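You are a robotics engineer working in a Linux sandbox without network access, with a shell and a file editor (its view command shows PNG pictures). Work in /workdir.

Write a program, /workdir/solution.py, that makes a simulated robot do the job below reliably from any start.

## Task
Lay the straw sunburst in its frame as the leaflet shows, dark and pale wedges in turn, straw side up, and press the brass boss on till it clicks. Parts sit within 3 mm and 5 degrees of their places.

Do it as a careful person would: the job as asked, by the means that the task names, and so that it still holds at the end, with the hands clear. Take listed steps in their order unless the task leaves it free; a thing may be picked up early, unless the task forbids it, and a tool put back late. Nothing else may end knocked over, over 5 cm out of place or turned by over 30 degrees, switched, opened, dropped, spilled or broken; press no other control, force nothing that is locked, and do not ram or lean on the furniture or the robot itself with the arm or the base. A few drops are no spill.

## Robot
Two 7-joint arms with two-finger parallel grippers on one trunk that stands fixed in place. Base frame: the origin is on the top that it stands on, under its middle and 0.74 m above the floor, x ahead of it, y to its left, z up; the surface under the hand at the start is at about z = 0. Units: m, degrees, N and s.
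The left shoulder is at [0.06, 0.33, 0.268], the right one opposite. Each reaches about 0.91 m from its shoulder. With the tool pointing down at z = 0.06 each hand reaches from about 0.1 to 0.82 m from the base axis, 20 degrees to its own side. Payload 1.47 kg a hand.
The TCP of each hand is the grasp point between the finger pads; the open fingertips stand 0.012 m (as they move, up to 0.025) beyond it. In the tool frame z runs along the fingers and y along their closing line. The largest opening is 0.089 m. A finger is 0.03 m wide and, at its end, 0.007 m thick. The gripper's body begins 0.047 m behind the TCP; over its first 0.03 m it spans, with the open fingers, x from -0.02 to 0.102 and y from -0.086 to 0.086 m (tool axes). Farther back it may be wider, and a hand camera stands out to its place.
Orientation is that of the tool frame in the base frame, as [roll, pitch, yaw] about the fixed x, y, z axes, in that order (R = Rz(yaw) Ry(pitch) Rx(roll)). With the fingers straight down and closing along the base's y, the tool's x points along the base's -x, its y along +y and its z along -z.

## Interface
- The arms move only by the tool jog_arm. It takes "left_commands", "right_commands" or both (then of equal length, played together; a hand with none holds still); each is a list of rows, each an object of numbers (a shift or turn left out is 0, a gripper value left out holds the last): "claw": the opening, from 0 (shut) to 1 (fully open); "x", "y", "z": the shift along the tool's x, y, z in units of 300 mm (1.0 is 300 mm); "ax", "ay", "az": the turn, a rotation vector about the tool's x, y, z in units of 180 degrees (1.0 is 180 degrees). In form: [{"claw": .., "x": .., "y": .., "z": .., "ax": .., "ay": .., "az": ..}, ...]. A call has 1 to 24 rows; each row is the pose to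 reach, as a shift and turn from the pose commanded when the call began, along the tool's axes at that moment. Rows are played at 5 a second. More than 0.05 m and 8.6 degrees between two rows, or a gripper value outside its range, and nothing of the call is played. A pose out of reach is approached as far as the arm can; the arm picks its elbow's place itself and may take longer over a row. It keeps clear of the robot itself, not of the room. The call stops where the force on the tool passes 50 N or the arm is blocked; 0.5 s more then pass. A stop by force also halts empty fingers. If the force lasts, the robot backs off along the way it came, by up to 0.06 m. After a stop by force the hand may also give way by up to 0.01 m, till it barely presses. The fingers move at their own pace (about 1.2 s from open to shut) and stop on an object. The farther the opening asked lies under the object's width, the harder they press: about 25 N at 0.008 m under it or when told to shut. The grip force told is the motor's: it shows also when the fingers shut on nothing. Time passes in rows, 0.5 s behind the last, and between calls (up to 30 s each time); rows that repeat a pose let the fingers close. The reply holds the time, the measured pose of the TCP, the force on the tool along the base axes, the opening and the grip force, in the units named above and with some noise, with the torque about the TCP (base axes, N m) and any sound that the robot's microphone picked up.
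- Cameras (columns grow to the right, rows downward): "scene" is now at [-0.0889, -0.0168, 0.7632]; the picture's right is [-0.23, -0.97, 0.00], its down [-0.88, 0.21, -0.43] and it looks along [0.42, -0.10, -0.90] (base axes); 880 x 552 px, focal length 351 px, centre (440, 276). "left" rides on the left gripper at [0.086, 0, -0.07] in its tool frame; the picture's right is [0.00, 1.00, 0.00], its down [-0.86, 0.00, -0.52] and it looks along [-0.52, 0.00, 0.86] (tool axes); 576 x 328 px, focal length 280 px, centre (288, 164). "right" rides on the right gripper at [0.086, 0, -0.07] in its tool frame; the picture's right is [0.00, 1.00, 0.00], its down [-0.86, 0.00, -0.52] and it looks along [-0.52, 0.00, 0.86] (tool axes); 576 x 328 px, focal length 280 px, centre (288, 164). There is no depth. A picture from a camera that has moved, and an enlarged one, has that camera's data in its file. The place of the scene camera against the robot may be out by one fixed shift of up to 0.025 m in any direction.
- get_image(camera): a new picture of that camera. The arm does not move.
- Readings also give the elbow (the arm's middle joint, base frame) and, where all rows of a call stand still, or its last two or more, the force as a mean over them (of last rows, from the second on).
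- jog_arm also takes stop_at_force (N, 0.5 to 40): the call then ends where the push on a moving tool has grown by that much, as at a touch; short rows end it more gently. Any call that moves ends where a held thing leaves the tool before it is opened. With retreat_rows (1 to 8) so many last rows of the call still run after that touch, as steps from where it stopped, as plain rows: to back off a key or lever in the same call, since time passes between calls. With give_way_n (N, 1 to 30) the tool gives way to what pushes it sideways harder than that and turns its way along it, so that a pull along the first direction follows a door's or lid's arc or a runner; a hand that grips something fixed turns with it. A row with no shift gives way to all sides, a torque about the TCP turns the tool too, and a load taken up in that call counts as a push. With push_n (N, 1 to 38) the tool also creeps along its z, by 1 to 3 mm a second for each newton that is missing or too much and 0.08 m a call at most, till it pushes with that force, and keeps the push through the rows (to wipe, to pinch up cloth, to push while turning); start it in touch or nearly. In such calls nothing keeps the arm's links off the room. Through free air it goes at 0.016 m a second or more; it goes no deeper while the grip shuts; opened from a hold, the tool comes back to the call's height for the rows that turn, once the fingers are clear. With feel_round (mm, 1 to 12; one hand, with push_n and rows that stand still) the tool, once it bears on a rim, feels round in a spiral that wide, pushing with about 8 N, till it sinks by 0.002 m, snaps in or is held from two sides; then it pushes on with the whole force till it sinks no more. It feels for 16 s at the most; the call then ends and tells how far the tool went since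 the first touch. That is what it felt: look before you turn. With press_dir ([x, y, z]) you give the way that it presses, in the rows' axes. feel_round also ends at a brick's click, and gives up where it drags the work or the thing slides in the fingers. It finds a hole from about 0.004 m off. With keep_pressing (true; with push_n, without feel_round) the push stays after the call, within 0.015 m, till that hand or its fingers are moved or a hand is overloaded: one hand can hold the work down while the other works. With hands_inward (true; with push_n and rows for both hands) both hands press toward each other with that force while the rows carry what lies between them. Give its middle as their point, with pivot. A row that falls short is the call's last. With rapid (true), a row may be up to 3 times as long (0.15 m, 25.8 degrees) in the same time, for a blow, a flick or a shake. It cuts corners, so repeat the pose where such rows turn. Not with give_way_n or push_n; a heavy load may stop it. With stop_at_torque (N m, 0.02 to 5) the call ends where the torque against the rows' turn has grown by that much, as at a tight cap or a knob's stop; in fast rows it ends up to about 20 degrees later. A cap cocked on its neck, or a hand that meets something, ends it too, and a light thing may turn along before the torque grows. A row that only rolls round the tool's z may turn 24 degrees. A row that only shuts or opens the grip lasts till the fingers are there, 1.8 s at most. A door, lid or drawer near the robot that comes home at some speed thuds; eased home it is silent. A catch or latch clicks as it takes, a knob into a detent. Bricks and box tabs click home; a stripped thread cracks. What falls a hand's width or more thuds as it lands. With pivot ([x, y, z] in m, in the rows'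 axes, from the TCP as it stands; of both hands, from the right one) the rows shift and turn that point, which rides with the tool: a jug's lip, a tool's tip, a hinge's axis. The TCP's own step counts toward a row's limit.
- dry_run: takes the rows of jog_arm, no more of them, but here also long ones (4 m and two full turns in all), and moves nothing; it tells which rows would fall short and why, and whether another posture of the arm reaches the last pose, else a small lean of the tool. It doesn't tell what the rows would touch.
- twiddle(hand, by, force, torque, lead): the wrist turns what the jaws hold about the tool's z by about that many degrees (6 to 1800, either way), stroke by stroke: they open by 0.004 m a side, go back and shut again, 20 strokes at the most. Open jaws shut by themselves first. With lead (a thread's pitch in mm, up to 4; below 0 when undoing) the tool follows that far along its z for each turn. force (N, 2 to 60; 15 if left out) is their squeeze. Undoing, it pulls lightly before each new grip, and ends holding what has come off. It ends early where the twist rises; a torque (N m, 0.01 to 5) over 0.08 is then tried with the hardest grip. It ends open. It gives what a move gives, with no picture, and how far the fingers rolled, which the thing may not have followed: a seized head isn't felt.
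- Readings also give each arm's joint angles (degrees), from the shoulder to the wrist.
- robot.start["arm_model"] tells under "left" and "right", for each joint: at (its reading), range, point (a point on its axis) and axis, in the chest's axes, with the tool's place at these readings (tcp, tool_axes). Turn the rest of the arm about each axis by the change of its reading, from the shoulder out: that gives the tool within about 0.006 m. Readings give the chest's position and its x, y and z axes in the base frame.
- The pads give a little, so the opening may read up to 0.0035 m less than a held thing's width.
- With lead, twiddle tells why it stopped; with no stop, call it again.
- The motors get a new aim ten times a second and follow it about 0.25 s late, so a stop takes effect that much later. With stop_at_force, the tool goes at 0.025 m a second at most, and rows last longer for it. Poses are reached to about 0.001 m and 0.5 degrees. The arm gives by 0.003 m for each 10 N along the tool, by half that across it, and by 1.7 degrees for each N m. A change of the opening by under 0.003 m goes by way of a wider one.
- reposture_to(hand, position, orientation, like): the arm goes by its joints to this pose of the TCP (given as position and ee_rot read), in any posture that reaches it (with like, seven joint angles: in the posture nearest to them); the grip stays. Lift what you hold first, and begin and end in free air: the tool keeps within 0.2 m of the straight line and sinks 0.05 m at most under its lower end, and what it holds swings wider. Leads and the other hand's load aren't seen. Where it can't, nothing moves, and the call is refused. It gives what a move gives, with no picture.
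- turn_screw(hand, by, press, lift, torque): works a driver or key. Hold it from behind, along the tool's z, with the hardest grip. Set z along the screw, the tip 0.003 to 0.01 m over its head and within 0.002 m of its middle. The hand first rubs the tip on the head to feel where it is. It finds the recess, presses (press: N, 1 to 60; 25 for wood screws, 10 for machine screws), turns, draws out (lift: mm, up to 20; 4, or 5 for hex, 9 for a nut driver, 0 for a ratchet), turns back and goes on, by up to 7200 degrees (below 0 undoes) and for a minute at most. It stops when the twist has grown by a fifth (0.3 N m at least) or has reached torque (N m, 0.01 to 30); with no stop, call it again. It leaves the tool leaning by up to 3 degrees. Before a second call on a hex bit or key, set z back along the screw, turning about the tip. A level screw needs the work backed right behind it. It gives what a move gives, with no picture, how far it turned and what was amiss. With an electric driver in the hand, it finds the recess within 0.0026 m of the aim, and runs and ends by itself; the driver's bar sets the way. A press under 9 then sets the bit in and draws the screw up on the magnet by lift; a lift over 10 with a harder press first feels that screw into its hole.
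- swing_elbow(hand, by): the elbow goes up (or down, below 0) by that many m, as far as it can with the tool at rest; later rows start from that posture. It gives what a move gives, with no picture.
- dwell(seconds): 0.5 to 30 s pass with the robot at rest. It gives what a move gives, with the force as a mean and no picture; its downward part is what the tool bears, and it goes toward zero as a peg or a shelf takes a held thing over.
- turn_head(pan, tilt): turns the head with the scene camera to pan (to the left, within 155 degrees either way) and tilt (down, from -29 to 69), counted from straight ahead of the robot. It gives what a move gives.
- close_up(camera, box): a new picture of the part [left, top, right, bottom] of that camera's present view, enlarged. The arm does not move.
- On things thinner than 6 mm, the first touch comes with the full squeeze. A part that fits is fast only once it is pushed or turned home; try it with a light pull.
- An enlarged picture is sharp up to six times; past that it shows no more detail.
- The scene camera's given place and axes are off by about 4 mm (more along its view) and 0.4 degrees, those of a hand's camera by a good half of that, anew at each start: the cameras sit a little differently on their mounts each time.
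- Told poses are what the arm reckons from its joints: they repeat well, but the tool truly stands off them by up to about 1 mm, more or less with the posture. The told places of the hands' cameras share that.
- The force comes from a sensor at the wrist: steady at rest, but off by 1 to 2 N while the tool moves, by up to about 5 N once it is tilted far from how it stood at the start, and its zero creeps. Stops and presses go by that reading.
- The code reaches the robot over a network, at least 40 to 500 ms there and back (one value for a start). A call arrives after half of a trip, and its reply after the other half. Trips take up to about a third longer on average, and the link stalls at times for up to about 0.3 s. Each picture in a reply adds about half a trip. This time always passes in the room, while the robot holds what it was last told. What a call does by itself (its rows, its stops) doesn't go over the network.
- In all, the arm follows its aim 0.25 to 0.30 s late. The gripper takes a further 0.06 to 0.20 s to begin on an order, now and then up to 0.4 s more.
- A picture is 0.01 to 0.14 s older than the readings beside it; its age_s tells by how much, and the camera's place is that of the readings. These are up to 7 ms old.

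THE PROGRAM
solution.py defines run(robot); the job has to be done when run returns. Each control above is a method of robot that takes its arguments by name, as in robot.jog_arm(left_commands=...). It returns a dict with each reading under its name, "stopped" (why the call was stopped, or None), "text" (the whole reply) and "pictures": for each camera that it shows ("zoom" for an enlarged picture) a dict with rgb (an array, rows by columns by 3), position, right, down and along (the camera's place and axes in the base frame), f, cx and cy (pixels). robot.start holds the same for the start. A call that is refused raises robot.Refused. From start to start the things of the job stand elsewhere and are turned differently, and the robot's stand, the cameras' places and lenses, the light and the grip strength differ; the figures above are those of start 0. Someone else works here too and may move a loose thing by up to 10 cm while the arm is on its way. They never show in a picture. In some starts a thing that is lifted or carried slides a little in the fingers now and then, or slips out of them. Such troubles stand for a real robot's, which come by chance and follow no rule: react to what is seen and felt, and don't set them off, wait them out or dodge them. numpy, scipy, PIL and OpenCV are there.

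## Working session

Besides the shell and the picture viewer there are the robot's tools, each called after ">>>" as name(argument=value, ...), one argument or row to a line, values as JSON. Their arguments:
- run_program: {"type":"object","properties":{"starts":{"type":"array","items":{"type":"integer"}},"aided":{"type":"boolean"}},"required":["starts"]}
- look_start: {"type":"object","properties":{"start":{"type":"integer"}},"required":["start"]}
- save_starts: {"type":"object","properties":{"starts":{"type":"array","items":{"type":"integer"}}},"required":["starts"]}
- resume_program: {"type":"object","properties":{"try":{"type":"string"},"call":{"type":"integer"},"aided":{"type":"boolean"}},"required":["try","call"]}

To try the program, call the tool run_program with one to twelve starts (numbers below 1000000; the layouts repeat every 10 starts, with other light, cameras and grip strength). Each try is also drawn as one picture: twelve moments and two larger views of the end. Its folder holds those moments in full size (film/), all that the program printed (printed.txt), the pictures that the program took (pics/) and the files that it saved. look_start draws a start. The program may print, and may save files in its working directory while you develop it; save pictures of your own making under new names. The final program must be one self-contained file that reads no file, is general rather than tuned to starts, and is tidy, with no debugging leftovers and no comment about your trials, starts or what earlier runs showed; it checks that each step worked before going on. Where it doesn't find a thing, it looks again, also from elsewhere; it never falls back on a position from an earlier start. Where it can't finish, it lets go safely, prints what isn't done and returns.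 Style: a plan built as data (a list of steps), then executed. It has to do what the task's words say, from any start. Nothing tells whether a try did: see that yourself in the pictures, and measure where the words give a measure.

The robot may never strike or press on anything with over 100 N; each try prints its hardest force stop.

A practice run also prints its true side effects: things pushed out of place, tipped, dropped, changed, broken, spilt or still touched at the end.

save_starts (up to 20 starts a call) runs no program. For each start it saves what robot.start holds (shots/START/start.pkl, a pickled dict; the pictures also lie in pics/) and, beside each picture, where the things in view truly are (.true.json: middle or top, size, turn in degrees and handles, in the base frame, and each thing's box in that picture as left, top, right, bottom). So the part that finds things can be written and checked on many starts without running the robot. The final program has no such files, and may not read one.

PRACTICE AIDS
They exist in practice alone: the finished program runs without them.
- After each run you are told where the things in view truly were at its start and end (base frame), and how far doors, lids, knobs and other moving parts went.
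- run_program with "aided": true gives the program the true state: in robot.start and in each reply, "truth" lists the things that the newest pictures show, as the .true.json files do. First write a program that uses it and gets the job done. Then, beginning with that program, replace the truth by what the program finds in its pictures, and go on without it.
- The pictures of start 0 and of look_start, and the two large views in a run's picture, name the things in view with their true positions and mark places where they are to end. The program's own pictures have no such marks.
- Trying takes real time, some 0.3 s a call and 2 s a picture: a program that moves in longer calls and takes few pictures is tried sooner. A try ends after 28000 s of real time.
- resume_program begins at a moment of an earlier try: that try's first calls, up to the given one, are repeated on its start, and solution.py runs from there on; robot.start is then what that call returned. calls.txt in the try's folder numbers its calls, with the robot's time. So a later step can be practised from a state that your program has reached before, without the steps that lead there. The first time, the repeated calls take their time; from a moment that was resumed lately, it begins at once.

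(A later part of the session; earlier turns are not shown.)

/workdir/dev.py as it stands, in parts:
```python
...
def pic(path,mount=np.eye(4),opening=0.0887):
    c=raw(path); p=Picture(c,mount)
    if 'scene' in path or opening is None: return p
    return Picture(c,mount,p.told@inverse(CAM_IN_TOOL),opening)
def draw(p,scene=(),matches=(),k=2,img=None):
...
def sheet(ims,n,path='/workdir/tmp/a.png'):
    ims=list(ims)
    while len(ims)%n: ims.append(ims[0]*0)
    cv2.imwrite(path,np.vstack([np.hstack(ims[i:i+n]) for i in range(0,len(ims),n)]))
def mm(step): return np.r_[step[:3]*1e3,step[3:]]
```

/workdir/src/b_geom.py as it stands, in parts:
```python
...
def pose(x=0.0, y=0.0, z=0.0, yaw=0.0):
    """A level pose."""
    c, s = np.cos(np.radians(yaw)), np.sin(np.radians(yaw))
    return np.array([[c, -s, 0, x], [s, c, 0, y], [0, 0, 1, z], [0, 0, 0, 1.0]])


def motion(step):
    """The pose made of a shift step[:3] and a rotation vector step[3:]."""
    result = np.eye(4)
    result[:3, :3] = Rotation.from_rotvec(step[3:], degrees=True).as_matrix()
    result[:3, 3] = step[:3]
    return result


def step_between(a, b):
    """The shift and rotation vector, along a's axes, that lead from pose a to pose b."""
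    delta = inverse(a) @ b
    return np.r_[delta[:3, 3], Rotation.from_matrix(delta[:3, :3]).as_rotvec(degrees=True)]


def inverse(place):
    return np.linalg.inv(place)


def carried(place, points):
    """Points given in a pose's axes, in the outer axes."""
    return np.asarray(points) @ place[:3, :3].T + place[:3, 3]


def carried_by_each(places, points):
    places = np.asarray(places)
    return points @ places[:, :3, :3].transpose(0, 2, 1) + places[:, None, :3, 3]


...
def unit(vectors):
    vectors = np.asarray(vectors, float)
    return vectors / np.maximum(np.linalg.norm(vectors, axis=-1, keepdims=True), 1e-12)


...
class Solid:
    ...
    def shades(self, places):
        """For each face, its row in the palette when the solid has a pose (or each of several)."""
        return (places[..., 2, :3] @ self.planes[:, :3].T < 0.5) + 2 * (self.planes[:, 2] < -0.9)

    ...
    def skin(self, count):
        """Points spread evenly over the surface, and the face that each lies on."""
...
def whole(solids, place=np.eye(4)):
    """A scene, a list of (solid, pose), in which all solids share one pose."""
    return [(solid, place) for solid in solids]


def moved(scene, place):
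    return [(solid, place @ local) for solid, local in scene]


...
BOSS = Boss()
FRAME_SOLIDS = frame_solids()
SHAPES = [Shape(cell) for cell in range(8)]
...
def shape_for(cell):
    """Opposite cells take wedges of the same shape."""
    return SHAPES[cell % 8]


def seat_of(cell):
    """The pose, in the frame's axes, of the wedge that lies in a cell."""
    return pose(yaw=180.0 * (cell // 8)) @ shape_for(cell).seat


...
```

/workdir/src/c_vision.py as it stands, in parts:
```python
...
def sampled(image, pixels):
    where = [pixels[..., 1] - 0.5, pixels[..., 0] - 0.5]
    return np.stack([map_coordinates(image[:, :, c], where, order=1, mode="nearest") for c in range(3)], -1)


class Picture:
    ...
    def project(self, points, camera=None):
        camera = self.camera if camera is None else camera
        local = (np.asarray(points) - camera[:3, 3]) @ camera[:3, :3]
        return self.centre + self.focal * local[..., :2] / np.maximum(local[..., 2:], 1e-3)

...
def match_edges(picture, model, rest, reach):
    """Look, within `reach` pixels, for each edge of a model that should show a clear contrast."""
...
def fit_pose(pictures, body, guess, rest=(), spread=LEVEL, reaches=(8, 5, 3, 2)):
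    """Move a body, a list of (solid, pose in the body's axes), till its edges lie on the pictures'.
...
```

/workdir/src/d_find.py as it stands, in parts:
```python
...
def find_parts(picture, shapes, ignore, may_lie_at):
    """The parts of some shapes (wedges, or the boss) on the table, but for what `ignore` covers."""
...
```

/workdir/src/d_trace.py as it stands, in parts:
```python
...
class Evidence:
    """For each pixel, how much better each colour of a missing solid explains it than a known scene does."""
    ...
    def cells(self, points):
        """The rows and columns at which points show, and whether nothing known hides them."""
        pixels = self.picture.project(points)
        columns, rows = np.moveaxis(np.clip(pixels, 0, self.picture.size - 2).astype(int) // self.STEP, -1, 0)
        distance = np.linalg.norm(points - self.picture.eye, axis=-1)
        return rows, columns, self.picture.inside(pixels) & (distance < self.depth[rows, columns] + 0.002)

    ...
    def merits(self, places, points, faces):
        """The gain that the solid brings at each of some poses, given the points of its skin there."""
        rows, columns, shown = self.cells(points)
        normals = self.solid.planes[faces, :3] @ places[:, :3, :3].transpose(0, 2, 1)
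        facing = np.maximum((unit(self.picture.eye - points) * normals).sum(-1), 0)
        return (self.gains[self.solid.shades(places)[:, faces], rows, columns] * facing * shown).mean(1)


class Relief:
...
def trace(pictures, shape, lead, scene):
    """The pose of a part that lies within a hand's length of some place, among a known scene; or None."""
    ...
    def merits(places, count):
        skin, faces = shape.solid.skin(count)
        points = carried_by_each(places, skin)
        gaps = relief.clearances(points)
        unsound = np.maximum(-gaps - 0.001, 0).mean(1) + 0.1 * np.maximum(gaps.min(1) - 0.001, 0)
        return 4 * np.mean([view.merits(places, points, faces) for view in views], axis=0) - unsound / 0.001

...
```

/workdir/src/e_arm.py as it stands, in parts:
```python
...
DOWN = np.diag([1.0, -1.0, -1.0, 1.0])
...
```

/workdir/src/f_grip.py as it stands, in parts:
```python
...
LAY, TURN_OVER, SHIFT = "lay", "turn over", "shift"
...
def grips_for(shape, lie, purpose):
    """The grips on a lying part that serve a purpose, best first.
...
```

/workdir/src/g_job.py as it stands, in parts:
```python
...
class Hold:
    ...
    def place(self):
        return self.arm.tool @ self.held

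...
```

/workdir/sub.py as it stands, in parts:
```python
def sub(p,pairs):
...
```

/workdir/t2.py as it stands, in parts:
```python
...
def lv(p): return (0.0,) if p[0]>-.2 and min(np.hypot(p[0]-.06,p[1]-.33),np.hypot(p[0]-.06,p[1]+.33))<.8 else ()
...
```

```bash
cd /workdir && cat devtail.py dev.py lg.sh sub.py t2.py t5.py; nproc; free -g
```

```text
import time,pickle,base64,zlib
np.set_printoptions(precision=2,suppress=True,linewidth=200)
def mm(step): return np.r_[step[:3]*1e3,step[3:]]
CLOCK=[0,0,'']
SPENT=Counter(); T0=time.time(); RESUME=None
LOG=open('log.txt','w'); TRUTH=[None]; CASES=[0]; DROP=0.0; RNG=np.random.default_rng()
def dev(*a): print(f'[{CLOCK[0]:.0f}s #{CLOCK[1]} w{time.time()-T0:.0f}]',*[round(float(x),2) if isinstance(x,(float,np.floating)) else x for x in a],file=LOG,flush=True)
def dev_case(job,pictures,shape,lead,arm):
    CASES[0]+=1; dev('case',CASES[0],shape.name)
    st=dev_state(job,-1); st.update(shape=shape.name,lead=lead,side=job.arms.index(arm),truth=TRUTH[-3:],
      pictures=[dict(jpg=cv2.imencode('.png',p.rgb.astype(np.uint8))[1],f=p.focal,centre=p.centre,camera=p.camera,tool=p.tool) for p in pictures])
    pickle.dump(st,open(f'case_{CASES[0]:02d}.pkl','wb'))
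def dev_drop(job,arm,way):
    if RNG.random()>=DROP or tilt_of(arm.tool)>30 or tilt_of(way[-1])>30 or not job.over_frame(way[-1][:3,3]): return
    steps=in_steps([arm.tool]+way,0.03); near=[i for i,T in enumerate(steps) if job.over_frame(T[:3,3],0.02)]
    k=int(RNG.choice(near+near[:2])); wild=RNG.random()<0.4
    arm.move(steps[:k+1],pace=0.031)
    if wild: arm.move([raised(arm.tool,0.03)@motion([0,0,0,RNG.choice([-1,1])*RNG.uniform(25,40),0,0])])
    dev('INJECTED DROP',wild); arm.set_opening(FULL_OPENING); raise Trouble('injected drop')
def dev_time(): dev('time',{k:round(v) for k,v in SPENT.items()},'cpu',round(time.process_time()),'wall start',time.strftime('%H:%M:%S',time.gmtime(T0)))
def dev_stock(job,picture,found):
    dev('stock',len(job.loose),'found',' '.join(f"{s.shape.name.split()[-1]}({s.place[0,3]*1e3:.0f},{s.place[1,3]*1e3:.0f},{s.place[2,3]*1e3:.0f},{yaw_of(s.place):.0f};{s.doubt*1e3:.1f})" for s in found))
def dev_state(job,index):
    return dict(index=index,call=CLOCK[1],frame=job.frame,leaflet=job.leaflet,frame_in_scene=job.frame_in_scene,laid=job.laid,
        loose=[(s.shape.name,s.place,s.doubt) for s in job.loose],arms=[(a.mount,a.frame,a.parked) for a in job.arms])
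def dev_load(job,st):
    job.frame,job.leaflet,job.frame_in_scene,job.laid=st['frame'],st['leaflet'],st['frame_in_scene'],st['laid']
    by={s.name:s for s in SHAPES+[BOSS]}
    job.loose=[Sighting(by[n],p,d) for n,p,d in st['loose'] if n in by]
    for a,(m,f,pk) in zip(job.arms,st['arms']): a.mount,a.frame,a.parked=m,f,pk
def dev_step(job,index):
    if RESUME is not None:
        if index<RESUME['index']: return True
        if index==RESUME['index']: dev_load(job,RESUME); CLOCK[1]+=RESUME['call']
    pickle.dump(dev_state(job,index),open(f'state_{index:02d}.pkl','wb'))
    return False
class Spy:
    STD=('clock','left_','right_','chest','head pan','right joints','left joints','taken')
    def __init__(s,r):
        s.r=r; s.start=r.start; s.Refused=r.Refused
        if RESUME is not None:
            s.start={'arm_model':{'left':{'point':[[.06,.33,0]]},'right':{'point':[[.06,-.33,0]]}},**r.start,**s.dwell(seconds=0.5)}
    def __getattr__(s,n):
        f=getattr(s.r,n)
        def g(**k):
            CLOCK[1]+=1; t=time.time()
            try: o=f(**k)
            finally: SPENT[n]+=time.time()-t; SPENT['n_'+n]+=1
            CLOCK[0]=o.get('clock',CLOCK[0])
            if n=='get_image': TRUTH.append(o.get('truth')); del TRUTH[:-4]
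            if n=='dry_run':
                if 'every row' not in o['text']: dev('  dry:',o['text'][:130].replace('\n',' '))
            elif n not in ('close_up','get_image'):
                for l in o['text'].split('\n'):
                    if not l.startswith(s.STD) and 'changed by as much' not in l and 'the force' not in l[:60]: dev('  >>',n,l[:200])
            return o
        return g
import glob,json,pickle,time,sys
src=''.join(open(f).read() for f in sorted(glob.glob('/workdir/src/*.py')))
exec(compile(src,'solution','exec'))
def dev(*a): print(*[round(float(x),2) if isinstance(x,(float,np.floating)) else x for x in a])
np.set_printoptions(precision=2,suppress=True,linewidth=170)
CAM_IN_TOOL=np.eye(4); CAM_IN_TOOL[:3,:3]=Rotation.from_matrix(np.array([[0,1,0],[-.855,0,-.5186],[-.5186,0,.855]]).T).as_matrix(); CAM_IN_TOOL[:3,3]=[.0854,0,-.07]
def raw(path):
    c=json.load(open(path[:-4]+'.json')); c['rgb']=cv2.imread(path)[:,:,::-1].copy(); return c
def pic(path,mount=np.eye(4),opening=0.0887):
    c=raw(path); p=Picture(c,mount)
    if 'scene' in path or opening is None: return p
    return Picture(c,mount,p.told@inverse(CAM_IN_TOOL),opening)
def draw(p,scene=(),matches=(),k=2,img=None):
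    im=cv2.resize(p.rgb[:,:,::-1].astype(np.uint8),None,fx=k,fy=k,interpolation=cv2.INTER_CUBIC) if img is None else img
    for s,T in list(scene):
        for a,b in p.project(carried(T,s.edges)):
            cv2.line(im,tuple(np.round((a*k-.5)*16).astype(int).tolist()),tuple(np.round((b*k-.5)*16).astype(int).tolist()),(255,0,255),1,cv2.LINE_AA,4)
    for m in matches:
        for q,e in zip(m.pixels,m.errors()):
            cv2.circle(im,tuple((q*k).astype(int).tolist()),1,(0,255,0) if abs(e)<1 else (0,0,255),-1)
    return im
def sheet(ims,n,path='/workdir/tmp/a.png'):
    ims=list(ims)
    while len(ims)%n: ims.append(ims[0]*0)
    cv2.imwrite(path,np.vstack([np.hstack(ims[i:i+n]) for i in range(0,len(ims),n)]))
def mm(step): return np.r_[step[:3]*1e3,step[3:]]
#!/bin/bash
# lg.sh RUN : brief log
grep -v -E '\] (stock|frame|choices|no |fit )' runs/$1*/log.txt | cut -c1-${2:-170}
def sub(p,pairs):
    s=open(p).read()
    for a,b in pairs:
        if isinstance(a,tuple):
            i=s.index(a[0]); j=s.index(a[1],i) if a[1] else len(s); s=s[:i]+b+s[j:]
        else:
            assert a in s,(p,a); s=s.replace(a,b,1)
    open(p,'w').write(s)
from dev import *
def kind(sh): return {0:.062,1:.088,2:.128,3:.129,4:.107,5:.129,6:.128,7:.088}[SHAPES.index(sh)]
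def lv(p): return (0.0,) if p[0]>-.2 and min(np.hypot(p[0]-.06,p[1]-.33),np.hypot(p[0]-.06,p[1]+.33))<.8 else ()
for s in range(10):
    truth=[t for c in ('scene','left','right') for t in json.load(open(f'shots/{s}/pics/000_{c}.true.json'))['things']]
    for c in ('scene','left','right'):
        p=pic(f'shots/{s}/pics/000_{c}.png'); t=time.time()
        if c=='scene':
            fr=find_frame(p,.03)
            if fr is not None: p.camera=raised(p.camera,-fr[2,3])
            lf=find_leaflet(p); ign=[(LEAFLET,lf)] if lf is not None else []
        t=time.time()
        F=find_parts(p,SHAPES,ign,lv); B=find_parts(p,[BOSS],ign,lv); dt=time.time()-t
        good=[];bad=[]
        for f in F:
            mid=carried(f.place,np.r_[(f.shape.outline.max(0)+f.shape.outline.min(0))/2,0])
            tr=min(truth,key=lambda t:np.linalg.norm(t['centre'][:2]-mid[:2])); d=np.linalg.norm(tr['centre'][:2]-mid[:2])
            ok=d<.04 and tr['size'][0]==kind(f.shape) and abs(wrapped(tr['yaw']-yaw_of(f.place)))<12
            (good if ok else bad).append(round(f.doubt*1e3,1) if ok else (round(f.doubt*1e3,1),mid[:2].round(2).tolist()))
        print(s,c,round(dt,1),'good',np.sort(good),'bad',[(float(a),b) for a,b in bad],'boss',[(round(float(b.doubt)*1e3,1),b.place[:2,3].round(2).tolist()) for b in B])
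exec(open('dev.py').read())
ims=[]
for f in [f'shots/{s}/pics/000_scene.png' for s in range(10)]+['runs/011_start1/pics/234_scene.png','runs/010_start1/pics/015_scene.png']:
    p=pic(f); t=time.time(); F=find_frame(p,.03); z=F[2,3]; p.camera=pose(z=-z)@p.camera; F=pose(z=-z)@F; L=find_leaflet(p); t=time.time()-t
    a=fit_pose([p],whole(FRAME_SOLIDS),F) if F is not None else None
    b=fit_pose([p],whole([LEAFLET]),L,spread=(.02,.02,1e-6,1e-3,5,3)) if L is not None else None
    print(f[:12],round(t,1),round(z*1e3,1),F is not None and (mm(step_between(np.eye(4),F))[[0,1,5]],round(a.support,2),a.count),L is not None and (mm(step_between(np.eye(4),L))[[0,1,2,5]],mm(step_between(L,b.place))[[0,1,4]],round(b.support,2),b.count))
    ims.append(draw(p,([(LEAFLET,L)] if L is not None else [])+(whole(FRAME_SOLIDS[:1],F) if F is not None else []),k=1)[:330,200:700])
sheet(ims,4)
2
               total        used        free      shared  buff/cache   available
Mem:               3           0           3           0           0           3
Swap:              0           0           0
```

```bash
cd /workdir && python - <<'E'
from sub import sub
sub('t2.py',[("def lv(p): return (0.0,) if p[0]>-.2 and min(np.hypot(p[0]-.06,p[1]-.33),np.hypot(p[0]-.06,p[1]+.33))<.8 else ()","def lv(p): return p[0]>-.12 and min(np.hypot(p[0]-.06,p[1]-.33),np.hypot(p[0]-.06,p[1]+.33))<.8")])
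E
python t5.py; python t2.py 2>&1 | cut -c1-230
```

```text
shots/0/pics 1.7 18.5 (array([ 289.79, -136.  ,   -0.56]), 0.97, 152) (array([ 520.5 , -153.2 ,    0.22,   -0.42]), array([ 0.07,  0.01, -0.23]), 0.86, 118)
shots/1/pics 1.7 17.9 (array([ 306.79, -135.04,   -0.42]), 0.95, 206) (array([ 546.29, -136.32,    1.58,   -0.49]), array([-0.  , -0.  ,  0.02]), 0.96, 108)
shots/2/pics 1.8 17.5 (array([ 348.65, -192.59,    0.13]), 0.97, 170) (array([ 588.28, -192.27,    0.25,    0.27]), array([ 0.06,  0.12, -0.45]), 0.8, 118)
shots/3/pics 1.7 7.4 (array([ 350.72, -196.41,   -0.26]), 0.97, 194) (array([ 567.71, -248.28,   -0.04,    0.38]), array([-0.01, -0.01,  0.02]), 0.9, 129)
shots/4/pics 1.6 15.6 (array([344.43, -91.55,  -0.29]), 0.97, 166) (array([586.65, -36.24,   0.64,  -2.2 ]), array([ 0.07,  0.08, -0.3 ]), 0.93, 138)
shots/5/pics 1.7 19.0 (array([ 357.12, -188.94,    0.24]), 0.95, 146) (array([ 591.49, -117.55,   -0.29,    3.84]), array([ 0.12,  0.02, -0.57]), 0.93, 126)
shots/6/pics 1.7 17.1 (array([ 352.09, -192.24,    0.19]), 0.96, 211) (array([ 589.74, -179.07,   -0.56,    0.01]), array([ 0.05,  0.24, -0.43]), 0.73, 107)
shots/7/pics 1.6 23.9 (array([ 349.55, -186.65,    0.14]), 0.97, 137) (array([ 589.71, -186.12,    0.14,    0.19]), array([ 0.06,  0.03, -0.38]), 0.83, 105)
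shots/8/pics 1.6 19.8 (array([ 348.04, -140.79,    0.21]), 0.96, 145) (array([581.73, -75.57,   0.79,   0.32]), array([ 0.12, -0.03, -0.4 ]), 0.91, 117)
shots/9/pics 1.6 18.0 (array([ 351.28, -184.9 ,    0.13]), 0.95, 135) (array([ 586.01, -228.12,   -0.24,    0.69]), array([ 0.05,  0.01, -0.24]), 0.91, 126)
runs/011_sta 1.6 17.3 (array([ 306.5 , -134.64,   -0.48]), 0.94, 222) (array([ 545.73, -135.9 ,    1.81,   -0.49]), array([-0.  , -0.  ,  0.03]), 1.0, 115)
runs/010_sta 1.6 17.1 (array([ 306.62, -134.65,   -0.52]), 0.94, 222) (array([ 545.76, -135.93,    1.91,   -0.49]), array([-0.  , -0.  ,  0.01]), 1.0, 115)
0 scene 1.0 good [1.4 1.7 1.7 2.  2.1 2.2 2.2 2.5 2.5 2.6 2.6 2.8 3.  4.4] bad [(5.2, [0.22, -0.43])] boss [(2.1, [0.44, -0.0])]
0 left 0.3 good [1.3 1.4 1.4 1.5 2. ] bad [] boss [(2.3, [0.45, -0.01])]
0 right 0.5 good [1.2 1.3 1.4 3.2 4.9] bad [(6.0, [0.46, -0.45]), (5.2, [0.51, 0.41])] boss [(1.5, [0.45, -0.01])]
1 scene 1.2 good [1.3 1.4 1.4 1.4 1.5 1.5 1.6 1.7 1.7 1.7 2.  2.1 2.1 2.2 2.9] bad [] boss [(2.1, [0.47, -0.23])]
1 left 0.5 good [1.1 1.2 1.5 1.6 3.5 3.7] bad [(5.2, [0.43, 0.79])] boss []
1 right 0.5 good [1.  1.  1.5 2.1 4.2] bad [] boss [(1.6, [0.46, -0.24])]
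2 scene 1.2 good [1.4 1.4 1.5 1.6 1.6 1.6 1.7 1.8 1.8 1.8 1.9 2.  2.1 2.1 2.2 2.5] bad [] boss [(1.8, [0.53, -0.15])]
2 left 0.3 good [1.2 1.2 1.5] bad [] boss []
2 right 0.6 good [1.2 1.8 2.  2.  2.  2.3 4. ] bad [] boss [(1.3, [0.53, -0.15])]
3 scene 1.1 good [1.3 1.5 1.7 1.9 1.9 1.9 1.9 2.3 2.3 2.4 2.5 2.6 2.7 3.  4. ] bad [] boss [(2.0, [0.49, -0.25])]
3 left 0.3 good [1.1 1.1 1.5 1.8] bad [] boss []
3 right 0.7 good [1.7 2.  2.1 2.2 2.8 3. ] bad [] boss [(1.6, [0.48, -0.25])]
4 scene 1.0 good [1.1 1.4 1.5 1.7 1.9 2.  2.  2.1 2.1 2.2 2.2 2.4 3.1 4. ] bad [] boss [(1.9, [0.52, -0.15])]
4 left 0.3 good [2.6 2.8 3.3 4.5] bad [] boss []
4 right 0.8 good [1.1 1.5 1.8 1.8 1.9 2.1 3.5 3.7 3.9] bad [(6.2, [0.41, -0.39])] boss [(1.6, [0.52, -0.14])]
5 scene 0.9 good [1.9 2.2 2.4 2.5 2.5 2.5 2.6 2.6 2.6 2.7 2.9 3. ] bad [] boss [(2.7, [0.5, -0.11])]
5 left 0.4 good [0.9 1.  1.4 1.4 1.8] bad [(4.5, [0.46, 0.75])] boss [(2.4, [0.49, -0.11])]
5 right 0.3 good [1.8 1.9 2.2] bad [] boss [(1.1, [0.5, -0.11])]
6 scene 1.0 good [1.2 1.4 1.5 1.6 1.6 1.7 1.9 1.9 1.9 2.  2.  2.2 2.4] bad [(2.5, [0.56, -0.68])] boss [(2.0, [0.49, -0.18])]
6 left 0.4 good [0.9 1.  1.2 2.9 3.8] bad [(5.1, [0.48, 0.73])] boss []
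6 right 0.6 good [1.2 1.4 1.9 2.  2.1 2.2] bad [] boss [(1.3, [0.49, -0.18])]
7 scene 1.1 good [1.4 1.7 1.8 1.9 1.9 2.  2.2 2.3 2.4 2.4 2.5 2.9 2.9 3.3] bad [] boss [(2.6, [0.48, -0.2])]
7 left 0.3 good [1.1 1.3 2.3] bad [] boss []
7 right 0.5 good [1.2 2.2 2.4 3.9 4.  4.4 4.7] bad [] boss [(1.2, [0.48, -0.2])]
8 scene 0.9 good [1.5 1.6 1.6 2.  2.  2.1 2.2 2.3 2.4 2.7 2.7] bad [] boss [(2.3, [0.49, -0.21])]
8 left 0.2 good [1.4] bad [] boss []
8 right 0.3 good [1.  1.6 1.9 4.1] bad [] boss [(1.0, [0.49, -0.21])]
9 scene 1.2 good [1.9 1.9 2.4 2.5 2.5 2.8 2.8 2.9 2.9 3.6 3.9 4.4 6. ] bad [(2.5, [0.44, -0.36])] boss [(2.1, [0.55, 0.07])]
9 left 0.4 good [1.5 1.9 3.5 4.3] bad [] boss [(2.5, [0.55, 0.07])]
9 right 0.4 good [2.4 2.8 3.6 3.7] bad [(5.5, [0.57, -0.53])] boss [(1.7, [0.55, 0.07])]
```

```bash
cd /workdir && cat > t10.py <<'E'
from dev import *
for sh in SHAPES[:5]+[BOSS]:
    for lie in range(len(sh.lies)):
        out=[]
        for pu in (LAY,TURN_OVER,SHIFT):
            if (pu==LAY)!=(lie==0) and pu!=SHIFT: continue
            t=time.time(); G=grips_for(sh,lie,pu); 
            out.append((pu,len(G),round(time.time()-t,2),G and (round(G[0].span*1e3,1),mm(step_between(DOWN,inverse(sh.lies[lie])@G[0].tool)).round(1).tolist())))
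        print(sh.name,lie,out)
E
python t10.py; ls runs/014*/pics | tail -12; ls runs/014*/
```

```text
pale wedge 0 0 [('lay', 24, 0.01, (np.float64(33.5), [-15.0, -0.0, -36.0, 0.0, 0.0, 0.0])), ('shift', 420, 0.09, (np.float64(33.5), [-15.0, -0.0, -29.1, 0.0, 0.0, 0.0]))]
pale wedge 0 1 [('turn over', 6, 0.0, (np.float64(23.8), [-31.0, 0.0, -29.5, 0.0, 0.0, 0.0])), ('shift', 420, 0.08, (np.float64(33.5), [-15.0, 0.0, -29.1, 0.0, 0.0, 0.0]))]
pale wedge 0 2 [('turn over', 6, 0.0, (np.float64(18.0), [-31.0, 0.0, -27.0, 0.0, 0.0, 0.0])), ('shift', 480, 0.1, (np.float64(18.0), [-15.0, 0.0, -27.0, 0.0, 0.0, 0.0]))]
pale wedge 0 3 [('turn over', 6, 0.0, (np.float64(18.0), [-31.0, 0.0, -27.0, 0.0, 0.0, 0.0])), ('shift', 480, 0.1, (np.float64(18.0), [-15.0, 0.0, -27.0, 0.0, 0.0, 0.0]))]
dark wedge 1 0 [('lay', 20, 0.0, (np.float64(28.4), [-15.0, 1.8, -29.3, 0.0, 0.0, 0.0])), ('shift', 300, 0.06, (np.float64(28.4), [-15.0, 1.8, -26.6, 0.0, 0.0, 0.0]))]
dark wedge 1 1 [('turn over', 6, 0.0, (np.float64(21.2), [-31.0, -1.9, -26.8, 0.0, 0.0, 0.0])), ('shift', 300, 0.06, (np.float64(28.4), [-15.0, -1.8, -26.6, 0.0, 0.0, 0.0]))]
dark wedge 1 2 [('turn over', 6, 0.0, (np.float64(10.0), [-31.0, 0.0, -26.9, 0.0, 0.0, 0.0])), ('shift', 300, 0.06, (np.float64(10.0), [-15.0, 0.0, -26.9, 0.0, 0.0, 0.0]))]
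dark wedge 1 3 [('turn over', 6, 0.0, (np.float64(10.0), [-31.0, 0.0, -26.9, 0.0, -0.0, 0.0])), ('shift', 300, 0.06, (np.float64(10.0), [-15.0, 0.0, -26.9, 0.0, -0.0, 0.0]))]
pale wedge 2 0 [('lay', 22, 0.01, (np.float64(20.2), [-15.0, 1.5, -36.5, 0.0, 0.0, 0.0])), ('shift', 420, 0.08, (np.float64(20.2), [-15.0, 1.5, -29.6, 0.0, 0.0, 0.0]))]
pale wedge 2 1 [('turn over', 6, 0.0, (np.float64(16.2), [-31.0, -1.5, -29.6, 0.0, 0.0, 0.0])), ('shift', 420, 0.09, (np.float64(20.2), [-15.0, -1.5, -29.6, 0.0, 0.0, 0.0]))]
pale wedge 2 2 [('turn over', 6, 0.0, (np.float64(18.0), [-31.0, 0.0, -27.0, 0.0, -0.0, 0.0])), ('shift', 480, 0.1, (np.float64(18.0), [-15.0, 0.0, -27.0, 0.0, -0.0, 0.0]))]
pale wedge 2 3 [('turn over', 6, 0.0, (np.float64(18.0), [-31.0, 0.0, -27.0, 0.0, -0.0, 0.0])), ('shift', 480, 0.1, (np.float64(18.0), [-15.0, 0.0, -27.0, 0.0, -0.0, 0.0]))]
dark wedge 3 0 [('lay', 24, 0.0, (np.float64(32.9), [-15.0, -1.3, -29.0, 0.0, 0.0, 0.0])), ('shift', 360, 0.07, (np.float64(32.9), [-15.0, -1.3, -26.3, 0.0, 0.0, 0.0]))]
dark wedge 3 1 [('turn over', 6, 0.0, (np.float64(26.9), [-31.0, 1.3, -26.6, 0.0, 0.0, 0.0])), ('shift', 360, 0.07, (np.float64(32.9), [-15.0, 1.3, -26.3, 0.0, 0.0, 0.0]))]
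dark wedge 3 2 [('turn over', 6, 0.0, (np.float64(10.0), [-31.0, 0.0, -26.9, 0.0, 0.0, 0.0])), ('shift', 360, 0.07, (np.float64(10.0), [-15.0, 0.0, -26.9, 0.0, 0.0, 0.0]))]
dark wedge 3 3 [('turn over', 6, 0.0, (np.float64(10.0), [-31.0, 0.0, -26.9, 0.0, -0.0, 0.0])), ('shift', 360, 0.07, (np.float64(10.0), [-15.0, 0.0, -26.9, 0.0, -0.0, 0.0]))]
pale wedge 4 0 [('lay', 24, 0.0, (np.float64(36.0), [-15.0, 0.0, -35.8, 0.0, 0.0, 0.0])), ('shift', 420, 0.08, (np.float64(36.0), [-15.0, 0.0, -28.9, 0.0, 0.0, 0.0]))]
pale wedge 4 1 [('turn over', 6, 0.0, (np.float64(29.0), [-31.0, -0.0, -29.3, 0.0, 0.0, 0.0])), ('shift', 420, 0.08, (np.float64(36.0), [-15.0, 0.0, -28.9, 0.0, 0.0, 0.0]))]
pale wedge 4 2 [('turn over', 6, 0.0, (np.float64(18.0), [-31.0, 0.0, -27.0, 0.0, 0.0, 0.0])), ('shift', 480, 0.1, (np.float64(18.0), [-15.0, 0.0, -27.0, 0.0, 0.0, 0.0]))]
pale wedge 4 3 [('turn over', 6, 0.0, (np.float64(18.0), [-31.0, 0.0, -27.0, 0.0, -0.0, 0.0])), ('shift', 480, 0.11, (np.float64(18.0), [-15.0, 0.0, -27.0, 0.0, -0.0, 0.0]))]
brass boss 0 [('lay', 24, 0.0, (np.float64(54.0), [0.0, 0.0, -24.5, 0.0, 0.0, 0.0])), ('shift', 192, 0.04, (np.float64(54.0), [0.0, 0.0, -23.7, 0.0, 0.0, 0.0]))]
928_left.json
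928_left.png
933_right.json
933_right.png
938_left.json
938_left.png
940_left.json
940_left.png
942_left.json
942_left.png
944_left.json
944_left.png
calls.txt
film
film.png
pics
printed.txt
solution.py
```

```bash
cd /workdir && ls runs/014*/pics | grep png | sed -n '60,140p' | tr '\n' ' '; grep -n -E 'calibrated' runs/014*/printed.txt | cut -c1-250; grep -n -E '#6[4-9][0-9]' runs/014*/printed.txt | cut -c1-200 | head -40
```

```text
389_right.png 401_right.png 407_right.png 415_right.png 418_right.png 427_right.png 432_right.png 440_right.png 443_right.png 460_right.png 470_right.png 475_right.png 484_right.png 490_left.png 500_left.png 510_left.png 513_left.png 523_left.png 533_left.png 536_left.png 545_left.png 548_left.png 556_left.png 564_right.png 574_right.png 579_right.png 585_right.png 588_right.png 597_right.png 603_left.png 617_left.png 629_left.png 634_left.png 642_left.png 650_right.png 663_right.png 666_scene.png 667_right.png 668_left.png 671_right.png 673_right.png 675_right.png 677_right.png 679_right.png 681_right.png 686_left.png 691_right.png 697_left.png 699_left.png 704_right.png 706_right.png 709_scene.png 710_right.png 711_left.png 714_right.png 716_right.png 718_right.png 720_right.png 722_right.png 724_right.png 729_left.png 734_right.png 739_left.png 741_left.png 744_left.png 746_left.png 749_scene.png 750_right.png 751_left.png 754_right.png 756_right.png 758_right.png 760_right.png 762_right.png 764_right.png 769_left.png 774_right.png 779_left.png 781_left.png 783_left.png 786_left.png 1:[47s #18 ] calibrated left 0.8 4671 [ 300.59 -139.44    0.     -0.     -0.     -0.17] [ 0.54  0.19  4.84 -0.05 -0.01 -0.01]
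2:[78s #29 ] calibrated right 0.86 4975 [ 300.54 -140.24   -0.     -0.     -0.     -0.21] [-0.2   0.82 -0.36  0.01 -0.03 -0.01]
389:[1225s #640 ] stock 1 found 
390:[1228s #642 ] stock 2 found boss(407,686,0,-5;5.4)
391:[1240s #647 ] stock 2 found boss(452,-6,0,-1;1.0)
393:[1242s #649 ] stock 2 found boss(452,-6,0,-3;1.0)
394:[1248s #652 ] stock 2 found boss(449,-6,0,-1;2.6)
395:[1248s #653 ] stock 2 found 
396:[1248s #654 ] stock 2 found 
397:[1257s #657 ] stock 2 found 
398:[1260s #659 ] stock 2 found boss(451,-6,0,2;6.3)
399:[1263s #661 ] stock 2 found 
400:[1266s #663 ] stock 2 found 
401:[1271s #665 ] stock 2 found 
402:[1274s #667 ] stock 2 found boss(451,-6,0,7;2.0)
403:[1286s #672 ] stock 2 found 
404:[1299s #677 ] stock 2 found boss(451,-6,0,3;1.5)
405:[1311s #682 ] stock 2 found 
406:[1314s #684 ] stock 2 found 
407:[1318s #686 ] stock 2 found 
409:[1321s #688 ] stock 2 found 
410:[1327s #691 ] stock 2 found boss(450,-6,0,-2;2.5)
411:[1327s #692 ] stock 2 found 
412:[1327s #693 ] stock 2 found 
413:[1335s #696 ] stock 2 found 
414:[1338s #698 ] stock 2 found 
```

```bash
cd /workdir && cat > t11.py <<'E'
from dev import *
d='runs/014_start0/pics/'
mount=motion(np.r_[np.array([-.2,.82,-.36])*1e-3,0,-.03,0])
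F=pose(.30054,-.14024,0,-.21)
scene=moved(whole(FRAME_SOLIDS)+[(shape_for(c).solid,seat_of(c)) for c in range(16) if c!=10],F)
P=[pic(d+f'{n}_right.png',mount) for n in (663,679)]
t=time.time(); T=trace(P,SHAPES[2],pose(.22,-.1),scene); print(time.time()-t)
sheet([draw(p,[(SHAPES[2].solid,T)] if T is not None else [],k=1) for p in P],2)
E
python t11.py
```

```text
traced [1.97 1.97 1.96 1.57] [1.55 1.07 1.85 1.52] [0.43 0.63 0.65 0.45] 103 lie 1 tilt 24.8 [171.58 -90.2   19.08] -72.15
2.3452887535095215
```

View /workdir/tmp/a.png

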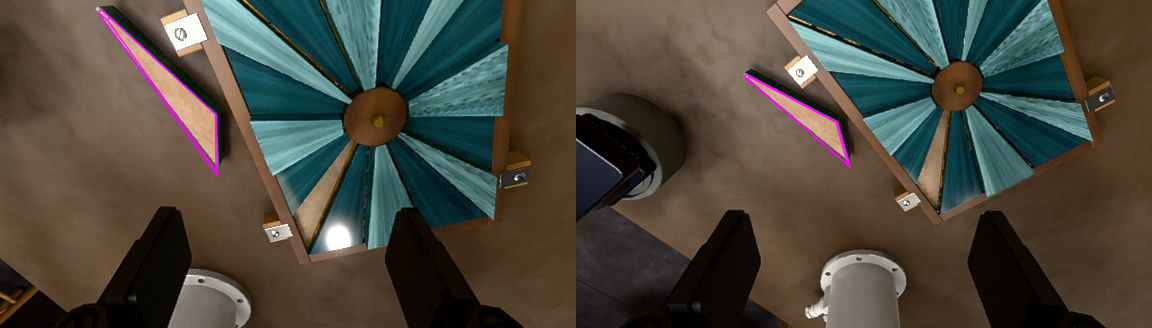

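```bash
cd /workdir && cat >> t11.py <<'E'
sh=SHAPES[2]
L=pose(.1716,-.0902,0,-72.15)@inverse(sh.lies[1])
f=fit_pose(P,whole([sh.solid]),L,scene,(.01,.01,1e-6,1e-3,1e-3,5)); print(f.support,f.count,mm(step_between(L,f.place)))
ims=[]
for p in P:
    e=Evidence(p,scene,sh.solid); skin,faces=sh.solid.skin(960)
    print(4*e.merits(np.array([f.place,T]),carried_by_each([f.place,T],skin),faces))
    pts=carried(f.place,skin); n=sh.solid.planes[faces,:3]@f.place[:3,:3].T; fac=(unit(p.eye-pts)*n).sum(1)
    for k in set(faces):
        m=(faces==k)&(fac>.1)
        if m.any():
            r,c,_=e.cells(pts[m]); print(k,sh.solid.shades(f.place)[k],np.median(sampled(p.smooth,p.project(pts[m])),0),e.gains[:,r,c].mean(1))
    c=p.project(f.place[:3,3]).astype(int); im=draw(p,[(sh.solid,f.place)],[match_edges(p,[(sh.solid,f.place)],scene,3)],k=3); ims.append(im[max(0,c[1]*3-300):max(0,c[1]*3-300)+560,c[0]*3-280:c[0]*3+280])
sheet(ims,2)
E
python t11.py
```

```text
traced [1.97 1.97 1.96 1.57] [1.55 1.07 1.85 1.52] [0.43 0.63 0.65 0.45] 103 lie 1 tilt 24.8 [171.58 -90.2   19.08] -72.15
2.4375100135803223
0.5555555555555556 130 [-1.11 -1.01  0.    0.   -0.    0.85]
[1.01 1.86]
1 1 [16.28 27.8  14.9 ] [-2.57 -2.31 -2.93 -2.9 ]
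3 2 [211.33 170.69 136.93] [-2.62 -3.    2.44 -1.18]
5 1 [12.44 25.56 16.34] [-2.5  -1.9  -2.88 -2.84]
[1.   1.93]
1 1 [16.71 23.89 12.04] [-2.63 -2.75 -2.74 -2.69]
3 2 [203.95 165.17 131.05] [-2.76 -3.    2.57 -0.94]
5 1 [25.01 29.71 20.15] [-2.96 -3.14 -2.5  -2.28]
```

View /workdir/tmp/a.png

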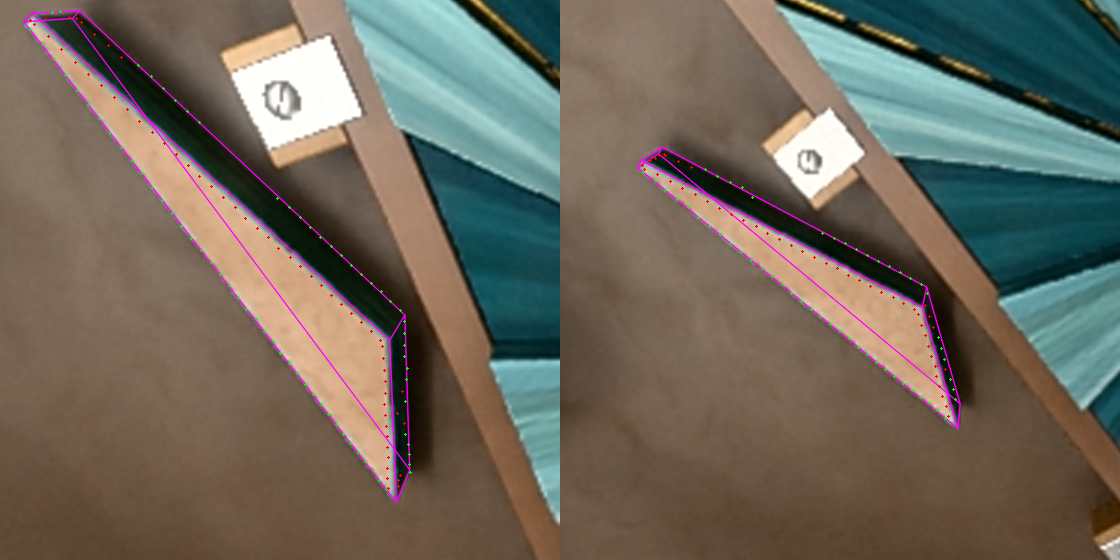

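```bash
cd /workdir && cat > t12.py <<'E'
from dev import *
d='runs/014_start0/pics/'
im=cv2.imread(d+'663_right.png')
a=cv2.resize(im[80:190,160:250],None,fx=6,fy=6,interpolation=cv2.INTER_NEAREST)
print(im[95,165:215,::-1].tolist())
b=np.clip(a.astype(float)**.6*255**.4*1.3,0,255).astype(np.uint8)
sheet([a,b],2)
# side colours
for s in (0,3,5,8):
  for c in ('left','right'):
    p=pic(f'shots/{s}/pics/000_{c}.png')
    F=find_parts(p,SHAPES,[],lambda q:True)
    out=[]
    for f in F:
        if f.doubt>.002: continue
        sol=f.shape.solid; skin,faces=sol.skin(960); T=fit_pose([p],whole([sol]),f.place).place; pts=carried(T,skin); n=sol.planes[faces,:3]@T[:3,:3].T; fac=(unit(p.eye-pts)*n).sum(1)
        for k in set(faces):
            m=(faces==k)&(fac>.3)&(np.abs(pts[:,2]-f.shape.height/2)<.002)
            if m.sum()>3: out.append((int(f.shape.pale),np.median(sampled(p.smooth,p.project(pts[m])),0).round().astype(int).tolist()))
    print(s,c,sorted(out))
E
python t12.py
```

```text
[[217, 175, 141], [216, 173, 138], [218, 175, 139], [218, 176, 140], [216, 175, 138], [217, 175, 138], [212, 168, 134], [207, 164, 129], [205, 163, 126], [210, 169, 131], [216, 174, 137], [219, 176, 139], [218, 175, 138], [213, 170, 133], [208, 166, 128], [203, 160, 121], [203, 160, 122], [207, 163, 125], [207, 163, 124], [207, 162, 123], [210, 166, 127], [212, 167, 130], [210, 165, 126], [210, 165, 127], [210, 166, 129], [211, 168, 129], [209, 167, 132], [198, 166, 135], [179, 163, 139], [151, 156, 141], [114, 136, 127], [62, 92, 85], [15, 44, 37], [4, 26, 16], [9, 24, 13], [12, 25, 10], [12, 24, 9], [12, 25, 10], [14, 27, 12], [10, 23, 9], [9, 21, 9], [11, 24, 11], [10, 21, 8], [12, 18, 4], [20, 21, 8], [32, 26, 14], [34, 25, 14], [34, 24, 12], [35, 24, 11], [38, 27, 14]]
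0 left [(0, [21, 32, 30]), (0, [22, 43, 47]), (0, [32, 51, 56]), (0, [36, 54, 58]), (1, [24, 62, 64])]
0 right [(0, [23, 45, 46])]
3 left [(0, [15, 29, 29]), (0, [32, 56, 65]), (1, [43, 93, 100]), (1, [45, 91, 97])]
3 right [(0, [19, 32, 33]), (0, [33, 49, 49]), (1, [46, 89, 92])]
5 left [(0, [13, 31, 30]), (1, [12, 47, 47]), (1, [24, 62, 63])]
5 right [(1, [39, 79, 80])]
8 left []
8 right [(0, [18, 39, 41]), (0, [21, 45, 50])]
```

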